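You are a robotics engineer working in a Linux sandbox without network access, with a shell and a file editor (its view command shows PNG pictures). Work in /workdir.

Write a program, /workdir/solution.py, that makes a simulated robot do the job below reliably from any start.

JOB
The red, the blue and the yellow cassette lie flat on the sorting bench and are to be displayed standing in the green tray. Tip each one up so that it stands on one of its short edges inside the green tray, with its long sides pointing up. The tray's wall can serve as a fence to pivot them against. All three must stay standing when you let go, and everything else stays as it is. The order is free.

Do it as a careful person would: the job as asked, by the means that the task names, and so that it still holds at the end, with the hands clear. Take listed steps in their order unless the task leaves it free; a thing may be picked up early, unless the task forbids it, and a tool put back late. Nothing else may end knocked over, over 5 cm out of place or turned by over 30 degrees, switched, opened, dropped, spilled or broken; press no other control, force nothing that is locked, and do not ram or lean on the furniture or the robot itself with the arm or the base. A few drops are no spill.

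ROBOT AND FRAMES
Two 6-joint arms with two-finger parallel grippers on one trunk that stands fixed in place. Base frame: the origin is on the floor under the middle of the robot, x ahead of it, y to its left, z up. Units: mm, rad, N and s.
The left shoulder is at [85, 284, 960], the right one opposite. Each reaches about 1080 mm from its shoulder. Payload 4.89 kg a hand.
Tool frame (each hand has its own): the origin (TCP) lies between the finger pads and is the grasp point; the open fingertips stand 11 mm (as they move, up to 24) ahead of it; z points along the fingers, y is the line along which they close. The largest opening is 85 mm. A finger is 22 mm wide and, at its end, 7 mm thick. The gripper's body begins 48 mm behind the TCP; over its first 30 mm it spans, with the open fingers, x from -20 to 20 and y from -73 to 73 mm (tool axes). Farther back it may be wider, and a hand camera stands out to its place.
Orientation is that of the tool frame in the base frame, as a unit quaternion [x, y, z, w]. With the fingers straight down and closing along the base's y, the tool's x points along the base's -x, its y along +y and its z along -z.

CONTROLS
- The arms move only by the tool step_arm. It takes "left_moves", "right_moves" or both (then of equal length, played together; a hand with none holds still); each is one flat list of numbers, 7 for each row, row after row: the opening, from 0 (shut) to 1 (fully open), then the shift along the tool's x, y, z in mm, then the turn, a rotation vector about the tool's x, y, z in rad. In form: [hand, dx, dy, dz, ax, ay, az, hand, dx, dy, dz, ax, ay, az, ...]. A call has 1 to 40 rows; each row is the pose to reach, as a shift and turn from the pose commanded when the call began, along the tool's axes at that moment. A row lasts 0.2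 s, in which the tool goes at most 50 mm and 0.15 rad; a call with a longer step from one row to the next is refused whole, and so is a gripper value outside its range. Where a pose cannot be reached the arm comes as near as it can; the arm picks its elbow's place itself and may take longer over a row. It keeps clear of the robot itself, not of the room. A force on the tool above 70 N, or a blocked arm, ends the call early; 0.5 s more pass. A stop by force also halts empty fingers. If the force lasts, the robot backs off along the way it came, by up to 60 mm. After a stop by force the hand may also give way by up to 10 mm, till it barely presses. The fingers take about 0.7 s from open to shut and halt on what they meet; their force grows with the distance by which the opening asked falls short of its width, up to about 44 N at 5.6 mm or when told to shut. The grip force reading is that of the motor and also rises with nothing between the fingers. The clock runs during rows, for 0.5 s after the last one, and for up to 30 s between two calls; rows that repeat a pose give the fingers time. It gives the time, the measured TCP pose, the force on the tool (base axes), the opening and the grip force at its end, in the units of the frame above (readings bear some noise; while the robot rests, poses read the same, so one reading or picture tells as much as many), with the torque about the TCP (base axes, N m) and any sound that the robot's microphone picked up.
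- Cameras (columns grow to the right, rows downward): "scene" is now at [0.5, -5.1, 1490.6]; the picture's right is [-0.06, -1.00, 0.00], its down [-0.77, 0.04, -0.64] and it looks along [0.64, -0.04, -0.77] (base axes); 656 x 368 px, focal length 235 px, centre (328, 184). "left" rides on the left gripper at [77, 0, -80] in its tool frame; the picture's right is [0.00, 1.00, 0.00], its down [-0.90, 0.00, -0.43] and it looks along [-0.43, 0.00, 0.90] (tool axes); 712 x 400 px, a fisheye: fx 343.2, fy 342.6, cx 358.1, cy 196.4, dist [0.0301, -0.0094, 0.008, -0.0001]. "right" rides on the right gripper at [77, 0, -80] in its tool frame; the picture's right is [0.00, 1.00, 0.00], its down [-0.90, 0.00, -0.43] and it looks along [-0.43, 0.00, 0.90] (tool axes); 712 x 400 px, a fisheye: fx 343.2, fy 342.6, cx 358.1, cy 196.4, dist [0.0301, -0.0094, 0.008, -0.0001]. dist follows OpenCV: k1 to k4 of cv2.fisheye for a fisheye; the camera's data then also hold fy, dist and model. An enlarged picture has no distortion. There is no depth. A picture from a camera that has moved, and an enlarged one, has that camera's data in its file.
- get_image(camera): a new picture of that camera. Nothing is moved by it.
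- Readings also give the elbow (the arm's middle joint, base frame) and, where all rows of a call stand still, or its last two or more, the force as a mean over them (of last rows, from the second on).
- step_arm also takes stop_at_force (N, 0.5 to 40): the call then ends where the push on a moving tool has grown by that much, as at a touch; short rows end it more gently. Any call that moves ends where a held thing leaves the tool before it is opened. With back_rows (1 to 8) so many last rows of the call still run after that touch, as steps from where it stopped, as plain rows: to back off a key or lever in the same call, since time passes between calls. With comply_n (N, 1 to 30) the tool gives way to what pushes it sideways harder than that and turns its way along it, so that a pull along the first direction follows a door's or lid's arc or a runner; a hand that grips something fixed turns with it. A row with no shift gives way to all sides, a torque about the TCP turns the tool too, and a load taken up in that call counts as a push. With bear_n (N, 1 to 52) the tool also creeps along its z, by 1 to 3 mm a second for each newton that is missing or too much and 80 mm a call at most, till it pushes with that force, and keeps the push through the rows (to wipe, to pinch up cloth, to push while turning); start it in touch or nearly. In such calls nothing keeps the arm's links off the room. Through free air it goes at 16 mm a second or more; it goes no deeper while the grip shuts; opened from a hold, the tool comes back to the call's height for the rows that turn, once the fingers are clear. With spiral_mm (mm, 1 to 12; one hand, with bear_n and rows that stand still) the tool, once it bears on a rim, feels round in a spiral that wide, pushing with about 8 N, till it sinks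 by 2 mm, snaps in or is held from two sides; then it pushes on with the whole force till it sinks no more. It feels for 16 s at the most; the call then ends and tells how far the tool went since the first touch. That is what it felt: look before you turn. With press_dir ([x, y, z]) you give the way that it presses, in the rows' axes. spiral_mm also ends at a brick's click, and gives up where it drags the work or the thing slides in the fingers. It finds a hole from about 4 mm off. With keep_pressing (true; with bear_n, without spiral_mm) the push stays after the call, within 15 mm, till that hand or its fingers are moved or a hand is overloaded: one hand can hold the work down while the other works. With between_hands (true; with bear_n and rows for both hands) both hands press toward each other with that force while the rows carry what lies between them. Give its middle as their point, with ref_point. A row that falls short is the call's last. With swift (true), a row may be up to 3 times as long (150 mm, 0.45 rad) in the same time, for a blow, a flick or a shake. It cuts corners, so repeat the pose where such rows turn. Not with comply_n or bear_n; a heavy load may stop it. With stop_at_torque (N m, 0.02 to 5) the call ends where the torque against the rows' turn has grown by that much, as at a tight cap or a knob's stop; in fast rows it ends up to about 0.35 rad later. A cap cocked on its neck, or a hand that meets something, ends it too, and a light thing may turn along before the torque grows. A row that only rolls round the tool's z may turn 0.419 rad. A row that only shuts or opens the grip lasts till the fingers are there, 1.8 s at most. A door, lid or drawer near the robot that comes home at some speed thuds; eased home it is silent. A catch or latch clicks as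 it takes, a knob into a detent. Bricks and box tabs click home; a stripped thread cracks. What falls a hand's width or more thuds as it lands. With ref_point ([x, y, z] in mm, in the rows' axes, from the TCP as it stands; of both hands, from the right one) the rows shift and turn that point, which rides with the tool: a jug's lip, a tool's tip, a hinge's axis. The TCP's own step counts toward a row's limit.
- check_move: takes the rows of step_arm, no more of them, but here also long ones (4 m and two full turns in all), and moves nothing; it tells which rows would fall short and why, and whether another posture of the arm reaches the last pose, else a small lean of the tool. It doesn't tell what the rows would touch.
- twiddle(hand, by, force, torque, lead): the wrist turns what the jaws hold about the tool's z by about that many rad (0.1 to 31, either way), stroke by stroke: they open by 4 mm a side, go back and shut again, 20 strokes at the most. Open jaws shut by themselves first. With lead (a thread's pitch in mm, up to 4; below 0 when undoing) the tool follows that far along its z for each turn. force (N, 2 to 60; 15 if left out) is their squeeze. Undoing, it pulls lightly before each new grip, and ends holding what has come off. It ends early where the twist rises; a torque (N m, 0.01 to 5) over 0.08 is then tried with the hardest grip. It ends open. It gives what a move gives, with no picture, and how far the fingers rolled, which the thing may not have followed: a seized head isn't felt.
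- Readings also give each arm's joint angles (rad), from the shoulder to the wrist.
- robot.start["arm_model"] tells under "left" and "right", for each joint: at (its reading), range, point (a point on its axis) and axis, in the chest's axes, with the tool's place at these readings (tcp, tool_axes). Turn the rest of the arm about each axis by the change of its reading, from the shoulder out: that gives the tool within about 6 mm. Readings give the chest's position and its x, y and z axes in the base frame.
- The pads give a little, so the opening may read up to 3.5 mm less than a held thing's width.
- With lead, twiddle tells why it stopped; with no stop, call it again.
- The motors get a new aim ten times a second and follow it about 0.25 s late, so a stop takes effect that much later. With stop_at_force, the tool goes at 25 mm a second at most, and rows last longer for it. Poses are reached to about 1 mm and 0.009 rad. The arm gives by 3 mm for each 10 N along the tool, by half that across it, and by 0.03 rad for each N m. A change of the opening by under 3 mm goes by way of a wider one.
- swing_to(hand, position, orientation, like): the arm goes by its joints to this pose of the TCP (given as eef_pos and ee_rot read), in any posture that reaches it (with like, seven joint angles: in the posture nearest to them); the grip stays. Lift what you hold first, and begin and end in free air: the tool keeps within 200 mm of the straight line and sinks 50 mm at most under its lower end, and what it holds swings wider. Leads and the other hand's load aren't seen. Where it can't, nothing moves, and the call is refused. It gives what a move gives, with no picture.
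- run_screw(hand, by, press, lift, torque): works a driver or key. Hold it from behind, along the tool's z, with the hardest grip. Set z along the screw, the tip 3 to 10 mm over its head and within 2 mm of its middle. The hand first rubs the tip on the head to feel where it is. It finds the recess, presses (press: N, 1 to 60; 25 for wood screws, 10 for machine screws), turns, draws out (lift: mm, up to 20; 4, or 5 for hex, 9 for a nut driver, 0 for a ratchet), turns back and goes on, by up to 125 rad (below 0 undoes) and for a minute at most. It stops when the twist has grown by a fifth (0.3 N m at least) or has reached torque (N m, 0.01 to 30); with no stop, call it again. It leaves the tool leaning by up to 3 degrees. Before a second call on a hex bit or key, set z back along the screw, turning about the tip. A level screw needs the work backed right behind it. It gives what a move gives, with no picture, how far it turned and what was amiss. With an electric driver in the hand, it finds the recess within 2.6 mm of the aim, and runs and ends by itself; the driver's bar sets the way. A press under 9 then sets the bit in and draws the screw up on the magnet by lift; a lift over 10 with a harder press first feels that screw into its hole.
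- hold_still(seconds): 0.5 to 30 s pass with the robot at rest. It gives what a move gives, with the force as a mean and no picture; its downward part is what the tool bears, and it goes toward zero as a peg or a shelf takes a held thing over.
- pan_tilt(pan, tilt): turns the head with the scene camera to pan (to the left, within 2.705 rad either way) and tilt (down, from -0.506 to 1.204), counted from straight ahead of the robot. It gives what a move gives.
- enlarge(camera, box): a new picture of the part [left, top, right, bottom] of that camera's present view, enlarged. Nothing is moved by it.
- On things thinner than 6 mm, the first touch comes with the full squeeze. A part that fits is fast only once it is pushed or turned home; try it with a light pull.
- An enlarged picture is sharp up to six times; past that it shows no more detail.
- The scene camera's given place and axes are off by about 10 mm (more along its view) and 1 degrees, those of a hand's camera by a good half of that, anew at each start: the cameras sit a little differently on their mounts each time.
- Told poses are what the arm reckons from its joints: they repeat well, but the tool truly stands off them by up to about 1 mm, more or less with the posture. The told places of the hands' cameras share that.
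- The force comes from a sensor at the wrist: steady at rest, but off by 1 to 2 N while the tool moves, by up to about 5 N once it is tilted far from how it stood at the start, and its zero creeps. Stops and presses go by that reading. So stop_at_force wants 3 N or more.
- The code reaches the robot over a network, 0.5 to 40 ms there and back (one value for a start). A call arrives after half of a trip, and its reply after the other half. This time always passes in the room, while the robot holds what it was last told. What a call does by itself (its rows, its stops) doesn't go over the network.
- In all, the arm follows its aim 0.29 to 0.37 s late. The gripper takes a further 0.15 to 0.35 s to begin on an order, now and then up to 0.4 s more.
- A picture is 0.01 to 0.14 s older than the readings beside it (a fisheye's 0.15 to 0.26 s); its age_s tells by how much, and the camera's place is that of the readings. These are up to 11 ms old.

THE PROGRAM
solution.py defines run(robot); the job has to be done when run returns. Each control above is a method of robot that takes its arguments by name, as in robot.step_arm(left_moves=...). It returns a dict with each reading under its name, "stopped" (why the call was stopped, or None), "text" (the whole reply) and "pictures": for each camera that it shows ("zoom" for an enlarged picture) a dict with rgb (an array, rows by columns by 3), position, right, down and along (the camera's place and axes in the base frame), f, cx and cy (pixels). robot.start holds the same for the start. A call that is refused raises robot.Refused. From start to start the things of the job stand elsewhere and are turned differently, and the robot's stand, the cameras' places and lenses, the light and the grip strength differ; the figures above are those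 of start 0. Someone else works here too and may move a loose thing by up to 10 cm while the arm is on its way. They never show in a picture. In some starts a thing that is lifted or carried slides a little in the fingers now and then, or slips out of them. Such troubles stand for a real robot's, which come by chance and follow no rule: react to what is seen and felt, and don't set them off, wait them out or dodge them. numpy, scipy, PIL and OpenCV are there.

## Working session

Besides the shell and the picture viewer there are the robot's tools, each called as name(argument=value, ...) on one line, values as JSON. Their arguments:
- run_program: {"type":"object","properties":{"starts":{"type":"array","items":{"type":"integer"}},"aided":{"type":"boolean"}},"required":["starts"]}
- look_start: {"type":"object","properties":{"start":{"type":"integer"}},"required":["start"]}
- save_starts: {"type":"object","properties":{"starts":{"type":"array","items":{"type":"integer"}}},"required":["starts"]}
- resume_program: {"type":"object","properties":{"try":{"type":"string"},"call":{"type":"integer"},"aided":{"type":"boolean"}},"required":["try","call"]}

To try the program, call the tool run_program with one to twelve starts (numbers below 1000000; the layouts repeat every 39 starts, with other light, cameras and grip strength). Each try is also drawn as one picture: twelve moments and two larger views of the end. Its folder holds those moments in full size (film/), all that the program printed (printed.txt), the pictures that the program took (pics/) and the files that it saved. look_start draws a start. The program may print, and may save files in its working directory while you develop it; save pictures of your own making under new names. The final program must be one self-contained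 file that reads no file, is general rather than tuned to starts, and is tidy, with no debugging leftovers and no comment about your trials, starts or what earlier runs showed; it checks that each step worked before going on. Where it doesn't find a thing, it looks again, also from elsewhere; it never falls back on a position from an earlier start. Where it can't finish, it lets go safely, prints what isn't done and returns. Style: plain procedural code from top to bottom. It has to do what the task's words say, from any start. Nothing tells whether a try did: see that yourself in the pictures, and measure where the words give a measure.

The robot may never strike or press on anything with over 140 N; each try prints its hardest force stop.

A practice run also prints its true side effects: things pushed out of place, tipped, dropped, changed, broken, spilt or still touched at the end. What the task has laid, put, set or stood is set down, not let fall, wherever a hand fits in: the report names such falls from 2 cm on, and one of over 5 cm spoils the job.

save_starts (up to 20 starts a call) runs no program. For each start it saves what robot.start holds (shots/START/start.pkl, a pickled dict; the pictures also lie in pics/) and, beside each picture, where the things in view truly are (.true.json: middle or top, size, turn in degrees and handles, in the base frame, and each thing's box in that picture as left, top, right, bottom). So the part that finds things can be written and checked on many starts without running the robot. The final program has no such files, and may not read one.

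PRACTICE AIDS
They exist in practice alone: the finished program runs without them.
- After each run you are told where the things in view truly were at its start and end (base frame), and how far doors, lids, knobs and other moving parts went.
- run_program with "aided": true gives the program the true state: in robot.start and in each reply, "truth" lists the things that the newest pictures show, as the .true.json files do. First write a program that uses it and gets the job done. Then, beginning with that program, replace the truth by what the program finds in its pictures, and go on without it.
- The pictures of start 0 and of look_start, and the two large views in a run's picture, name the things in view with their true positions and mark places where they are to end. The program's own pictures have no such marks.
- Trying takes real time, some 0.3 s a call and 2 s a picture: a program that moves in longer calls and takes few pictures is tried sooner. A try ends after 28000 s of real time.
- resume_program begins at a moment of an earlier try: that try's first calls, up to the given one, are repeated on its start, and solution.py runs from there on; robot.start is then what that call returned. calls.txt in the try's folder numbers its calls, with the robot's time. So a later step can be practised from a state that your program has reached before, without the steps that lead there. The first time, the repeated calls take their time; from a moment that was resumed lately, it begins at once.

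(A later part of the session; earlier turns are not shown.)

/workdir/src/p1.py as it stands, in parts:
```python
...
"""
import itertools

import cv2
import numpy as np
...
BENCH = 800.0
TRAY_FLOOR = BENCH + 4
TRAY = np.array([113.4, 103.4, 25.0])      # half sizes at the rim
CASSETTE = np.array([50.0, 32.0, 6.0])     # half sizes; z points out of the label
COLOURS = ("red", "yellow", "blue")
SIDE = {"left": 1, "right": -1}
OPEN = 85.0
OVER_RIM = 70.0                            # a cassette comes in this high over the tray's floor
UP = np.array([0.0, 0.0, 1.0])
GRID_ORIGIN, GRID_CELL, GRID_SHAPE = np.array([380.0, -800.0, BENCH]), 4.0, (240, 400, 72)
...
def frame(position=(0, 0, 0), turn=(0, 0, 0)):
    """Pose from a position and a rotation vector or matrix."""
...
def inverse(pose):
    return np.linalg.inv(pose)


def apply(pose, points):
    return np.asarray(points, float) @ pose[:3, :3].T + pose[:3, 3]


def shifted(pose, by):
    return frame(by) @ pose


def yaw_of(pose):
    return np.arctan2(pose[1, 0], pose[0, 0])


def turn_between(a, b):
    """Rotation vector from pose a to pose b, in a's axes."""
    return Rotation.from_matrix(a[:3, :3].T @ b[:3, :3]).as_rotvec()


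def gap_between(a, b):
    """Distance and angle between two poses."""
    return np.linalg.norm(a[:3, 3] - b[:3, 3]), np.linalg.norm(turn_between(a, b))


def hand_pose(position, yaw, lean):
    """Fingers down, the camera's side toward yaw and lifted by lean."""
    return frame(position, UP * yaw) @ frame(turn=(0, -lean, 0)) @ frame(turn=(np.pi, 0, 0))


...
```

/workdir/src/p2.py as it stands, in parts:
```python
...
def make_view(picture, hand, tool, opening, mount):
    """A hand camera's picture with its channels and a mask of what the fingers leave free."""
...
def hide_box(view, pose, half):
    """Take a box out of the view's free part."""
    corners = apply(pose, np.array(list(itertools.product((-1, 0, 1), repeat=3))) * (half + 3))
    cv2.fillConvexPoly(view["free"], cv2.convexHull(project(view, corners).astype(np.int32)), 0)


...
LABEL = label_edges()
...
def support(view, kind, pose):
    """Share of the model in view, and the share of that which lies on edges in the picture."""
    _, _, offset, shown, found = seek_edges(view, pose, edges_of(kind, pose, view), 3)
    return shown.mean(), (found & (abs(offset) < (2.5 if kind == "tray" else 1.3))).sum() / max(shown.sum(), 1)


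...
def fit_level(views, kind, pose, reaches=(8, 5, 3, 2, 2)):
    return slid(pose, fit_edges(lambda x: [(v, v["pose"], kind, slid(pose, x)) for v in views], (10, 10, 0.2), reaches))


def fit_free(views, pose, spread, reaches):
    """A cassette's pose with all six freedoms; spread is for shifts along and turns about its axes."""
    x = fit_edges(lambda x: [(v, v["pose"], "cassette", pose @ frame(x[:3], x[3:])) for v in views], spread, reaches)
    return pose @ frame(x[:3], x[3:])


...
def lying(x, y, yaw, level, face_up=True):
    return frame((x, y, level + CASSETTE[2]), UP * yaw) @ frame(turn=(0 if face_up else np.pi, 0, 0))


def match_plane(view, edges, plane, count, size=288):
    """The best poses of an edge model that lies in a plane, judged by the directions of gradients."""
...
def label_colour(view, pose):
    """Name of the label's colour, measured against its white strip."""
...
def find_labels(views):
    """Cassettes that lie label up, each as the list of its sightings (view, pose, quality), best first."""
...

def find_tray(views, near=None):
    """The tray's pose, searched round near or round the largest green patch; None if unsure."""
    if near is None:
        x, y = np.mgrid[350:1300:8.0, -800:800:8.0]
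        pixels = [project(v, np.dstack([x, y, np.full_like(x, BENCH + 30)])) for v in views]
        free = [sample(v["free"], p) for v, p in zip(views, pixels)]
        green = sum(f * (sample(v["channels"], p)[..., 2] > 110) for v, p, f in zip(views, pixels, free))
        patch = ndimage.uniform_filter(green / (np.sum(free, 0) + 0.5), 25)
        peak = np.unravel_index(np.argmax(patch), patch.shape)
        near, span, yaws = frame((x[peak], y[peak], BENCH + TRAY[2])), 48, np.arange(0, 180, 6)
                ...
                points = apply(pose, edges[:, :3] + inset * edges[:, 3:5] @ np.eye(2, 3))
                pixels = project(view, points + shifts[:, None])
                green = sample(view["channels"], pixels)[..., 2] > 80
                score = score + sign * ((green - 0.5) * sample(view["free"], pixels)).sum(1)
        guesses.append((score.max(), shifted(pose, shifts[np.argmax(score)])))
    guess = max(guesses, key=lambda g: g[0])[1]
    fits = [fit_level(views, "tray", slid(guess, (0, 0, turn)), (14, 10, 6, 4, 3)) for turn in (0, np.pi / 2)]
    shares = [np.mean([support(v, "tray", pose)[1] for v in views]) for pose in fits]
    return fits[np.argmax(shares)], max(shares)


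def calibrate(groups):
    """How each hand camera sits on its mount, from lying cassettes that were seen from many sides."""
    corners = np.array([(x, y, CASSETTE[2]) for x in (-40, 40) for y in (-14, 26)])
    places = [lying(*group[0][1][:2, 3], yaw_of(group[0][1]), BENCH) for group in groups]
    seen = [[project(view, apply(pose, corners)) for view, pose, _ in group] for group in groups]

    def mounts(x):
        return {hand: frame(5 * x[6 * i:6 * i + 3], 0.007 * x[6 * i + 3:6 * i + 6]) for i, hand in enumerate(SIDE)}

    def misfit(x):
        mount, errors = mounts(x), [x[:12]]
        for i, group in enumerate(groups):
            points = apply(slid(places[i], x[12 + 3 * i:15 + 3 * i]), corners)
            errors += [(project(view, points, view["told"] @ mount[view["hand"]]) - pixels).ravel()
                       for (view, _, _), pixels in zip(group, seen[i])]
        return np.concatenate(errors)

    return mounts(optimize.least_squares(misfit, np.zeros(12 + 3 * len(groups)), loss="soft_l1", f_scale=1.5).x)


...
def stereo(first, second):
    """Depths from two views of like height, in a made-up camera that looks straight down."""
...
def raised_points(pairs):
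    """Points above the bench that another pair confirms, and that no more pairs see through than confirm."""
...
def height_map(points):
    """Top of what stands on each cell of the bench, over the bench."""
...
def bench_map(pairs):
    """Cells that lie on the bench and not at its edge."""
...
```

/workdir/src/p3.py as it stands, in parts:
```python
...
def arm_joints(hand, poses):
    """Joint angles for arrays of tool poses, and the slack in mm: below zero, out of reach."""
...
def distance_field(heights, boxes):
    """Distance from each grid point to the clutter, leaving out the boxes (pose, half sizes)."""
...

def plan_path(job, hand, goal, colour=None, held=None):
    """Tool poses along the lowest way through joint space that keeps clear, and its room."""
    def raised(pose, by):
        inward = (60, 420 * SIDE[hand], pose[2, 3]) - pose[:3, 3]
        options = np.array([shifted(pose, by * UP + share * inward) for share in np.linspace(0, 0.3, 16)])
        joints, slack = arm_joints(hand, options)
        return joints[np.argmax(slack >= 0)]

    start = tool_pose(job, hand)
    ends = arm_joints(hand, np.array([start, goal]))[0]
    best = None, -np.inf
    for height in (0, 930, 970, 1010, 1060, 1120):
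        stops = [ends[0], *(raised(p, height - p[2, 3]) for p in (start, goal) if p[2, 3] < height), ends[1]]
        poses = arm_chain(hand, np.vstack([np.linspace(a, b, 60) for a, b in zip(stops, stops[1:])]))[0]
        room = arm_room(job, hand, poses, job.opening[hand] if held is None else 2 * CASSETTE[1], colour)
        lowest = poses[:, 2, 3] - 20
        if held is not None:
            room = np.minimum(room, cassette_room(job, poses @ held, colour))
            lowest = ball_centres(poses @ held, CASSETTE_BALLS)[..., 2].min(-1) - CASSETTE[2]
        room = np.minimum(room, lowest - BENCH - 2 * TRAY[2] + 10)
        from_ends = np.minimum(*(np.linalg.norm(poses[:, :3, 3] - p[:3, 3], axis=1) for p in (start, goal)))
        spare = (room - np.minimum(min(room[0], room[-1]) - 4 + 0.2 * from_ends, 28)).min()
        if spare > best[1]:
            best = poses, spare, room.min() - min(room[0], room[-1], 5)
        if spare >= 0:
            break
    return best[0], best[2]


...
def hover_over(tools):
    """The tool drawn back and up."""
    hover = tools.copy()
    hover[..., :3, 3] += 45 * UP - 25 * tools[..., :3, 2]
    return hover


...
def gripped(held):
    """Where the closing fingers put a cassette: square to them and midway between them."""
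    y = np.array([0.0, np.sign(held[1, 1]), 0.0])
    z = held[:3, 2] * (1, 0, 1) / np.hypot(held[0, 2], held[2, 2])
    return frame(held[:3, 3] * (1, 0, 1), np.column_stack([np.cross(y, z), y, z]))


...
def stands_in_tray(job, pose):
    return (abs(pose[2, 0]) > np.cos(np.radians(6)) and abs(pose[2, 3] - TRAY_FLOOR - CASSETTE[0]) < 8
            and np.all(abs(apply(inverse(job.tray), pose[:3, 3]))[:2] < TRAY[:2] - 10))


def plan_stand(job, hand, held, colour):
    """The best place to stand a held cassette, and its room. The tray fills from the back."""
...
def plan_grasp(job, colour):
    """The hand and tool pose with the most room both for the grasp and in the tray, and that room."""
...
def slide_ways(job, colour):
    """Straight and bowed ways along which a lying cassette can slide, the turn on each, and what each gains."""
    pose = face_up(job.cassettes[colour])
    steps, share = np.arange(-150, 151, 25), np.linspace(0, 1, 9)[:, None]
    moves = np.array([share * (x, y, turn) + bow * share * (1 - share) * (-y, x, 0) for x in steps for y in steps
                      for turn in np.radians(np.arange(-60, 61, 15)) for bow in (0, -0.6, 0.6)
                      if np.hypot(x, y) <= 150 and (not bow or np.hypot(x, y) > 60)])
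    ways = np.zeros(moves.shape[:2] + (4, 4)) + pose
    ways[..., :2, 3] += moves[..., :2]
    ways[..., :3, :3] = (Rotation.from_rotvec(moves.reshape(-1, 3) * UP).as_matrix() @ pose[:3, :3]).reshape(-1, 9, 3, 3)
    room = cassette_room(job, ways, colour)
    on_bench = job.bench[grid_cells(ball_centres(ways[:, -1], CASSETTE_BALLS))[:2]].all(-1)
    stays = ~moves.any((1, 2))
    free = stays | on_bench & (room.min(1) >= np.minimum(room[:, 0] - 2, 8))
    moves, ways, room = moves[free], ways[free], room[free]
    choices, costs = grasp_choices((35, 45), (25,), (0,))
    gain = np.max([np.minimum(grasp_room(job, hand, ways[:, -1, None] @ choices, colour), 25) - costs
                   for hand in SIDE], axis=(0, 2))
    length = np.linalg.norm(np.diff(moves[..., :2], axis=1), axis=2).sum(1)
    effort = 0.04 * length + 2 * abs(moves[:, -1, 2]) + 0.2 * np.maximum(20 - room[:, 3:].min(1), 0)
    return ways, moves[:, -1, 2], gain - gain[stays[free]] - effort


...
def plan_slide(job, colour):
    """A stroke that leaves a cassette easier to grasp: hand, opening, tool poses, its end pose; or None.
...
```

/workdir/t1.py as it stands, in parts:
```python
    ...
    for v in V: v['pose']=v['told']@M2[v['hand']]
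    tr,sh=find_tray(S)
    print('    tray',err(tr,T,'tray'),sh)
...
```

```bash
cd /workdir && sed -i 's/grasp_choices((35, 45), (25,), (0,))/grasp_choices((30, 38, 45), (25,), (0,))/' src/p3.py && python3 - <<'EOF'
p=open('/workdir/src/p2.py').read()
old=p[p.index("def find_tray"):p.index("def calibrate")]
new=old.replace('''"""The tray's pose, searched round near or round the largest green patch; None if unsure."""''','''"""The tray's pose, searched round near or else round the largest green patch; None if unsure."""''')
new=new.replace("    return fits[np.argmax(shares)], max(shares)\n","    return fits[np.argmax(shares)] if max(shares) > 0.5 else None\n")
open('/workdir/src/p2.py','w').write(p.replace(old,new))
EOF
cat > src/p4.py <<'EOF'


# ---------------------------------------------------------------- moves

def tool_pose(job, hand):
    return frame(job.reading[hand + "_eef_pos"], Rotation.from_quat(job.reading[hand + "_ee_rot"]).as_matrix())


def play(job, hand, poses, **guard):
    """Move through tool poses, one a row. False if the move was stopped."""
    for first in range(0, len(poses), 28):
        start = tool_pose(job, hand)
        rows = [(job.opening[hand] / OPEN, *apply(inverse(start), pose[:3, 3]), *turn_between(start, pose))
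                for pose in poses[first:first + 28]]
        job.reading = job.robot.step_arm(**{hand + "_moves": np.ravel(rows).tolist()}, **guard)
        if job.reading["stopped"]:
            return False
    return True


def between(start, goal, step):
    """Poses after start on the straight way to goal, at most step mm apart."""
    length, angle = gap_between(start, goal)
    count = int(max(length / step, angle / min(0.11, step / 100))) + 1
    return [shifted(start @ frame(turn=share * turn_between(start, goal)), share * (goal - start)[:3, 3])
            for share in np.linspace(0, 1, count + 1)[1:]]


def move_straight(job, hand, goal, step=20):
    return play(job, hand, between(tool_pose(job, hand), goal, step) + [goal])


def feel_toward(job, hand, goal, step):
    """Go straight and slowly toward goal. True if the hand met something on the way."""
    return not play(job, hand, between(tool_pose(job, hand), goal, step), stop_at_force=4)


def set_grip(job, hand, opening):
    job.opening[hand] = opening
    play(job, hand, [tool_pose(job, hand)])
    return job.reading[hand + "_opening"]


def travel(job, hand, goal, colour=None, held=None):
    """Take the hand to goal on a way that keeps clear. True if it got there."""
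    path, room = plan_path(job, hand, goal, colour, held)
    poses = [path[0]]
    for pose, following in zip(path[1:], path[2:]):
        if np.any(np.greater(gap_between(poses[-1], following), (35, 0.11))):
            poses += between(poses[-1], pose, 45)
    poses += between(poses[-1], goal, 45) + [goal]
    guard = {"stop_at_force": 10} if room < 0 else {}
    arrived = play(job, hand, poses[1:], **guard)
    return arrived and np.all(np.less(gap_between(tool_pose(job, hand), goal), (8, 0.05)))


def park(job, hand):
    goal = hand_pose((480, 520 * SIDE[hand], 1130), np.pi, 0)
    job.opening[hand] = OPEN
    return gap_between(tool_pose(job, hand), goal)[0] < 10 or travel(job, hand, goal)


def make_way_for(job, hand):
    return all(park(job, other) for other in SIDE if other != hand)


# ---------------------------------------------------------------- looking

def look(job, hand):
    picture = job.robot.get_image(camera=hand)["pictures"][hand]
    return make_view(picture, hand, tool_pose(job, hand), job.reading[hand + "_opening"], job.mount[hand])


def settled(job, pose):
    """A seen cassette's pose, put level on the bench or the tray's floor if it is close to that."""
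    in_tray = np.all(abs(apply(inverse(job.tray), pose[:3, 3]))[:2] < TRAY[:2])
    level = TRAY_FLOOR if in_tray else BENCH
    if abs(pose[2, 2]) > np.cos(0.07) and pose[2, 3] < level + CASSETTE[2] + 6:
        return lying(pose[0, 3], pose[1, 3], yaw_of(pose), level, pose[2, 2] > 0)
    return pose


def survey(job):
    """Look over the whole bench for the tray, the cassettes and the clutter. False without a tray."""
    rows = []
    for hand, s in SIDE.items():
        near = [hand_pose((660 + 35 * (-1) ** k, s * (500 - 95 * k), 1090), np.pi, 0.14) for k in range(6)]
        far = [hand_pose((880 + 35 * (-1) ** k, s * (30 + 95 * k), 1070), s * (0.09 * k - 0.55), 0.66) for k in range(7)]
        make_way_for(job, hand)
        rows += [[look(job, hand) for pose in stations if travel(job, hand, pose)] for stations in (near, far)]
    views = [view for row in rows for view in row]
    groups = {}
    for group in find_labels(views):
        names = [label_colour(view, pose) for view, pose, _ in group]
        groups.setdefault(max(COLOURS, key=names.count), group)
    job.mount = calibrate(list(groups.values()))
    for view in views:
        view["pose"] = view["told"] @ job.mount[view["hand"]]
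    tray = find_tray(views)
    if tray is None:
        return False
    job.tray = tray
    for colour, group in groups.items():
        view, pose, _ = max(group, key=lambda sighting: sighting[2])
        pose = fit_free([view], pose, (8, 8, 8, 0.02, 0.02, 0.1), (10, 6, 4, 3, 2, 2))
        job.cassettes[colour] = settled(job, pose)
    pairs = [stereo(first, second) for row in rows for first, second in zip(row, row[1:])]
    boxes = [(tray, TRAY)] + [(pose, CASSETTE) for pose in job.cassettes.values()]
    job.field, job.bench = distance_field(height_map(raised_points(pairs)), boxes), bench_map(pairs)
    return True


def find_near(view, colour, expected):
    """A cassette's pose in about the plane in which it is expected, or None."""
    for guess in [expected] + match_plane(view, LABEL, expected, 3, 144):
        pose = fit_free([view], guess, (5, 5, 5, 0.04, 0.04, 0.1), (10, 7, 5, 3, 2, 2))
        shown, share = support(view, "cassette", pose)
        if shown > 0.4 and share > 0.5 and label_colour(view, pose) == colour:
            return pose
    return None


def sight(job, hand, colour):
    """Find a lying cassette again, from here or else from higher up. Forget its place if it isn't seen."""
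    expected = job.cassettes[colour]
    pose = find_near(look(job, hand), colour, expected)
    if pose is None and travel(job, hand, raised(hand, tool_pose(job, hand), 130)):
        pose = find_near(look(job, hand), colour, expected)
    if pose is None:
        del job.cassettes[colour]
        return False
    job.cassettes[colour] = settled(job, pose)
    return True


def approach(job, hand, colour, tool):
    """Hover over a tool pose planned on a cassette and look. The pose as seen from there, or None if it has moved."""
    before = job.cassettes[colour]
    if not (make_way_for(job, hand) and travel(job, hand, hover_over(tool))):
        job.failed.append((hand, tool))
        return None
    if not sight(job, hand, colour):
        return None
    if np.any(np.greater(gap_between(before, job.cassettes[colour]), (9, 0.1))):
        return None
    return job.cassettes[colour] @ inverse(before) @ tool


def held_pose(job, view, colour, held):
    """Where a cassette sits in the hand now, or None if it isn't seen there."""
    for pivot in np.radians((0, 12, -12, 24, -24, 36, -36)):
        pose = find_near(view, colour, view["tool"] @ frame(turn=(0, pivot, 0)) @ held)
        if pose is not None:
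            return gripped(inverse(view["tool"]) @ pose)
    return None


def is_holding(job, hand):
    return abs(job.reading[hand + "_opening"] - 2 * CASSETTE[1]) < 4


def check_tray(job, view, cassettes):
    """Bring the tray's pose up to date. False if the view doesn't show it."""
    view = dict(view, free=view["free"].copy())
    for pose in cassettes:
        hide_box(view, pose, CASSETTE)
    tray = fit_level([view], "tray", job.tray, (10, 6, 4, 3))
    if support(view, "tray", tray)[1] < 0.55:
        tray = find_tray([view], job.tray)
    if tray is not None and np.any(np.greater(gap_between(tray, job.tray), (7, 0.06))):
        job.tray = tray
    return tray is not None


# ---------------------------------------------------------------- the steps

def slide(job, colour, hand, opening, stroke, end):
    """Press the fingertips on a cassette and draw it over the bench."""
    job.opening[hand] = opening
    start = approach(job, hand, colour, stroke[0])
    if start is None:
        return
    if not feel_toward(job, hand, shifted(start, 8 * UP), 5) and feel_toward(job, hand, shifted(start, -7 * UP), 1.5):
        touch = tool_pose(job, hand)
        if abs(touch[2, 3] - start[2, 3]) < 5:
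            play(job, hand, [shifted(touch, -UP * (5 if opening > 50 else 3.5))] * 2)
            sunk = UP * (tool_pose(job, hand)[2, 3] - start[2, 3])
            poses = [shifted(pose, sunk) for pose in [start, *stroke[1:]]]
            play(job, hand, [pose for a, b in zip(poses, poses[1:]) for pose in between(a, b, 5)], stop_at_force=25)
            job.cassettes[colour] = end @ frame(turn=(np.pi * (job.cassettes[colour][2, 2] < 0), 0, 0))
    move_straight(job, hand, shifted(tool_pose(job, hand), 10 * UP))
    move_straight(job, hand, hover_over(shifted(tool_pose(job, hand), -5 * UP)))
    sight(job, hand, colour)


def pick(job, colour, hand, planned):
    """Grip a cassette and lift it. Its pose in the tool frame, or None."""
    job.opening[hand] = OPEN
    tool = approach(job, hand, colour, planned)
    if tool is None:
        return None
    if move_straight(job, hand, hover_over(tool)):
        if not feel_toward(job, hand, shifted(tool, 0.3 * (hover_over(tool) - tool)[:3, 3]), 5):
            feel_toward(job, hand, tool, 2.5)
    reached = tool_pose(job, hand)
    if gap_between(reached, tool)[0] < 4.5:
        set_grip(job, hand, 0)
        if is_holding(job, hand):
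            move_straight(job, hand, raised(hand, reached, 85))
            return gripped(inverse(reached) @ job.cassettes[colour])
        set_grip(job, hand, OPEN)
    job.failed.append((hand, planned))
    move_straight(job, hand, hover_over(tool))
    return None


def stand(job, colour, hand, held):
    """Carry a held cassette to the tray, turn it upright and set it down. True once it rests on the floor."""
    place = None
    for _ in range(6):
        if not is_holding(job, hand):
            return False
        if place is None:
            place = plan_stand(job, hand, held, colour)[0]
        if not travel(job, hand, shifted(place, OVER_RIM * UP) @ inverse(held), colour, held):
            place = None
            continue
        view, tray, before = look(job, hand), job.tray, held
        seen = held_pose(job, view, colour, held)
        held = held if seen is None else seen
        others = [pose for other, pose in job.cassettes.items() if other != colour]
        check_tray(job, view, others + [view["tool"] @ held])
        if job.tray is not tray or np.any(np.greater(gap_between(before, held), (5, 0.07))):
            place = None
            continue
        tool = place @ inverse(held)
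        move_straight(job, hand, shifted(tool, OVER_RIM * UP))
        if not feel_toward(job, hand, shifted(tool, 8 * UP), 5) and feel_toward(job, hand, shifted(tool, -12 * UP), 1.2):
            seen = held_pose(job, look(job, hand), colour, held)
            held = held if seen is None else seen
            job.cassettes[colour] = tool_pose(job, hand) @ held
            if is_holding(job, hand) and abs(job.cassettes[colour][2, 0]) > np.cos(np.radians(2.5)):
                return True
        move_straight(job, hand, shifted(tool, OVER_RIM * UP))
    return False


def let_go(job, colour, hand):
    """Open, draw back and see whether the cassette stands."""
    set_grip(job, hand, OPEN)
    move_straight(job, hand, hover_over(tool_pose(job, hand)), 8)
    pose = find_near(look(job, hand), colour, job.cassettes[colour])
    if pose is None:
        del job.cassettes[colour]


def unfinished(job):
    return [colour for colour in COLOURS if colour not in job.cassettes or not stands_in_tray(job, job.cassettes[colour])]


def work(job):
    """Take the next step on the cassette that has the least room."""
    plans = {colour: plan_grasp(job, colour) for colour in unfinished(job) if colour in job.cassettes}
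    colour = min(plans, key=lambda c: plans[c][2] + 200 * (job.slides[c] >= 6))
    hand, tool, room = plans[colour]
    if room < 9 and job.slides[colour] < 6:
        job.slides[colour] += 1
        stroke = plan_slide(job, colour)
        if stroke:
            slide(job, colour, *stroke)
            return
    if room < 0:
        job.slides[colour] = 6
        return
    held = pick(job, colour, hand, tool)
    if held is None:
        return
    if stand(job, colour, hand, held):
        let_go(job, colour, hand)
    else:
        set_grip(job, hand, OPEN)
        del job.cassettes[colour]


def run(robot):
    job = SimpleNamespace(robot=robot, reading=robot.start, opening=dict.fromkeys(SIDE, OPEN),
                          mount=dict.fromkeys(SIDE, frame()), tray=frame(), cassettes={},
                          field=np.full(GRID_SHAPE, 300, np.float32), bench=None,
                          failed=[], slides=dict.fromkeys(COLOURS, 0))
    survey(job)
    for _ in range(16):
        if not any(colour in job.cassettes for colour in unfinished(job)):
            break
        work(job)
    for hand in SIDE:
        park(job, hand)
    print("Not done:", unfinished(job))
EOF
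python3 - <<'EOF'
p=open('/workdir/src/p3.py').read()
old=p[p.index("def plan_path"):p.index("    start = tool_pose(job, hand)")]
new='''def raised(hand, pose, by):
    """The tool pose lifted, and drawn toward the shoulder as far as the arm's reach calls for."""
    inward = (60, 420 * SIDE[hand], pose[2, 3]) - pose[:3, 3]
    options = np.array([shifted(pose, by * UP + share * inward) for share in np.linspace(0, 0.3, 31)])
    return options[np.argmax(arm_joints(hand, options)[1] >= 0)]


def plan_path(job, hand, goal, colour=None, held=None):
    """Tool poses along the lowest way through joint space that keeps clear, and its room."""
'''
p=p.replace(old,new)
p=p.replace("""    ends = arm_joints(hand, np.array([start, goal]))[0]
""","")
p=p.replace("""        stops = [ends[0], *(raised(p, height - p[2, 3]) for p in (start, goal) if p[2, 3] < height), ends[1]]
""","""        lifted = [raised(hand, pose, height - pose[2, 3]) for pose in (start, goal) if pose[2, 3] < height]
        stops = arm_joints(hand, np.array([start, *lifted, goal]))[0]
""")
open('/workdir/src/p3.py','w').write(p)
p=open('/workdir/src/p1.py').read()
p=p.replace("import itertools\n","import itertools\nfrom types import SimpleNamespace\n")
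open('/workdir/src/p1.py','w').write(p)
EOF
cat > src/dev.py <<'EOF'


# ---- dev logging
import pickle, time, traceback
np.set_printoptions(precision=1, suppress=True, linewidth=200)
_LOG = dict(views=[], jobs=[])
_N = [0]
def _fmt(x):
    if isinstance(x, np.ndarray) and x.shape == (4, 4):
        return f"<{x[0,3]:.1f},{x[1,3]:.1f},{x[2,3]:.1f} yaw{np.degrees(yaw_of(x)):.0f} xz{np.degrees(np.arcsin(np.clip(x[2,0],-1,1))):.1f} zz{x[2,2]:.2f}>"
    if isinstance(x, np.ndarray): return f"arr{x.shape}"
    if isinstance(x, (tuple, list)): return "(" + ",".join(_fmt(y) for y in x[:6]) + ")"
    if isinstance(x, (float, np.floating)): return f"{x:.1f}"
    if isinstance(x, (SimpleNamespace, dict)): return ""
    return str(x)
def _wrap(name):
    f = globals()[name]
    def g(*a, **k):
        r = f(*a, **k)
        print(f"[{_N[0]}] {name}", *[_fmt(x) for x in a], "->", _fmt(r))
        return r
    globals()[name] = g
for _n in "plan_grasp plan_slide find_near held_pose pick stand set_grip check_tray approach".split(): _wrap(_n)
_look = look
def look(job, hand):
    v = _look(job, hand)
    _LOG["views"].append({k: x for k, x in v.items() if k not in ("channels", "free")} | dict(opening=job.reading[hand + "_opening"], truth=_LOG.get("truth")))
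    if len(_LOG["views"]) > 26:
        print(f"[{_N[0]}] look #{len(_LOG['views']) - 1}", hand, _fmt(v["tool"]), [(t["name"][0], t["centre"], t["yaw"], t.get("tilt")) for t in _LOG.get("truth") or [] if t["name"] in ("cassette", "tray")])
    return v
_pp = plan_path
def plan_path(job, hand, goal, *a):
    r = _pp(job, hand, goal, *a)
    if r[1] < 3: print("   tight path", round(r[1], 1), _fmt(goal), "top", r[0][:, 2, 3].max().round())
    return r
_sv = survey
def survey(job):
    r = _sv(job)
    print("survey", r, {c: _fmt(p) for c, p in job.cassettes.items()}, _fmt(job.tray), [m[:3, 3] for m in job.mount.values()])
    _LOG["jobs"].append({k: (x.astype(np.float16) if k == "field" else pickle.loads(pickle.dumps(x))) for k, x in vars(job).items() if k not in ("robot", "reading")})
    return r
class _Robot:
    def __init__(s, r): s.r = r; s.start = r.start; s.Refused = r.Refused
    def __getattr__(s, n):
        def call(**k):
            _N[0] += 1
            r = getattr(s.r, n)(**k)
            if n == "get_image": _LOG["truth"] = r.get("truth")
            if r.get("stopped"):
                h = "left" if "left_moves" in k else "right"
                print(f"[{_N[0]}]   stop t={r.get('time')}", r["stopped"], r[h + "_eef_pos"], r[h + "_contact_force"], r[h + "_opening"])
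            if "sound" in r and r["sound"]: print(f"[{_N[0]}]   sound", r["sound"])
            return r
        return call
_run = run
def run(robot):
    try:
        _run(_Robot(robot))
    except Exception:
        print(traceback.format_exc())
    pickle.dump(_LOG, open("log.pkl", "wb"))
EOF
cat > b.sh <<'EOF'
cat src/p1.py src/p2.py src/p3.py src/p4.py > solution.py
[ "$1" = dev ] && cat src/dev.py >> solution.py
python3 -c "import ast;ast.parse(open('solution.py').read())" && wc -l solution.py
EOF
sh b.sh dev; head -20 runs/007_start20/calls.txt
```

```text
1085 solution.py
1 3.1 s step_arm
2 5.5 s step_arm
3 7.9 s step_arm
4 7.9 s get_image
5 9.6 s step_arm
6 9.6 s get_image
7 11.2 s step_arm
8 11.2 s get_image
9 12.9 s step_arm
10 12.9 s get_image
11 14.6 s step_arm
12 14.6 s get_image
13 16.2 s step_arm
14 16.2 s get_image
15 21.7 s step_arm
16 21.7 s get_image
17 23.4 s step_arm
18 23.4 s get_image
19 25.1 s step_arm
20 25.1 s get_image
```

```bash
cd /workdir && sed -i 's/tr,sh=find_tray(S)/tr=find_tray(S);sh=0/; /pickle.dump(M2/d' t1.py && time python3 t1.py 0 31 && wc -l src/*
```

```text
0 [('yyyyyyyyy', np.float64(0.89)), ('bbbbbbbbb', np.float64(0.81)), ('rrrr', np.float64(0.88))]
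   mounts [array([-3.9,  7.6, -6.6, -0. , -0.5,  0.1]), array([-0.1, -0.7, -1.7,  0.2, -0.1, -0.1])]
   mounts [array([-4.6,  5.5, -6.8, -0.3, -0.5,  0.2]), array([-0.6,  0.1, -1.5,  0.3, -0.1, -0.1])]
    [ 0.   1.2 -0.4]0.90 [-0.6  1.2 -0.5]0.85 [-0.8  0.8 -1. ]0.79 [ 2.7 -0.6  1.9]0.71 [ 1.7  1.2 -1.7]0.83
    tray [ 0.8  1.2 -0.5] 0
31 [('bbbbbbbb', np.float64(0.81)), ('rrrrrrr', np.float64(0.84)), ('yyyyy', np.float64(0.88)), ('r', np.float64(0.52))]
   mounts [array([ 1.3, -4.9, -9. ,  0.1,  0.1,  0.7]), array([ 1.4,  2.9,  4.3, -0. , -0. , -0.9])]
   mounts [array([ 1.2, -4.3, -9.4,  0.2,  0.1,  0.7]), array([ 1.1,  1.1,  3.8, -0.2,  0. , -0.8])]
    [ 0.9 -0.5 -1.3]0.89 [ 1.5 -0.3 -1.8]0.79 [ 1.  -0.1 -1.3]0.89 [0.6 0.4 0.3]0.86 [ 1.   1.1 -0. ]0.79 [ 0.5  2.6 -0.6]0.79
    tray [0.6 0.5 0.5] 0
   61 src/dev.py
   85 src/p1.py
  342 src/p2.py
  300 src/p3.py
  297 src/p4.py
 1085 total
real	0m39.789s
user	0m37.091s
sys	0m2.559s
```

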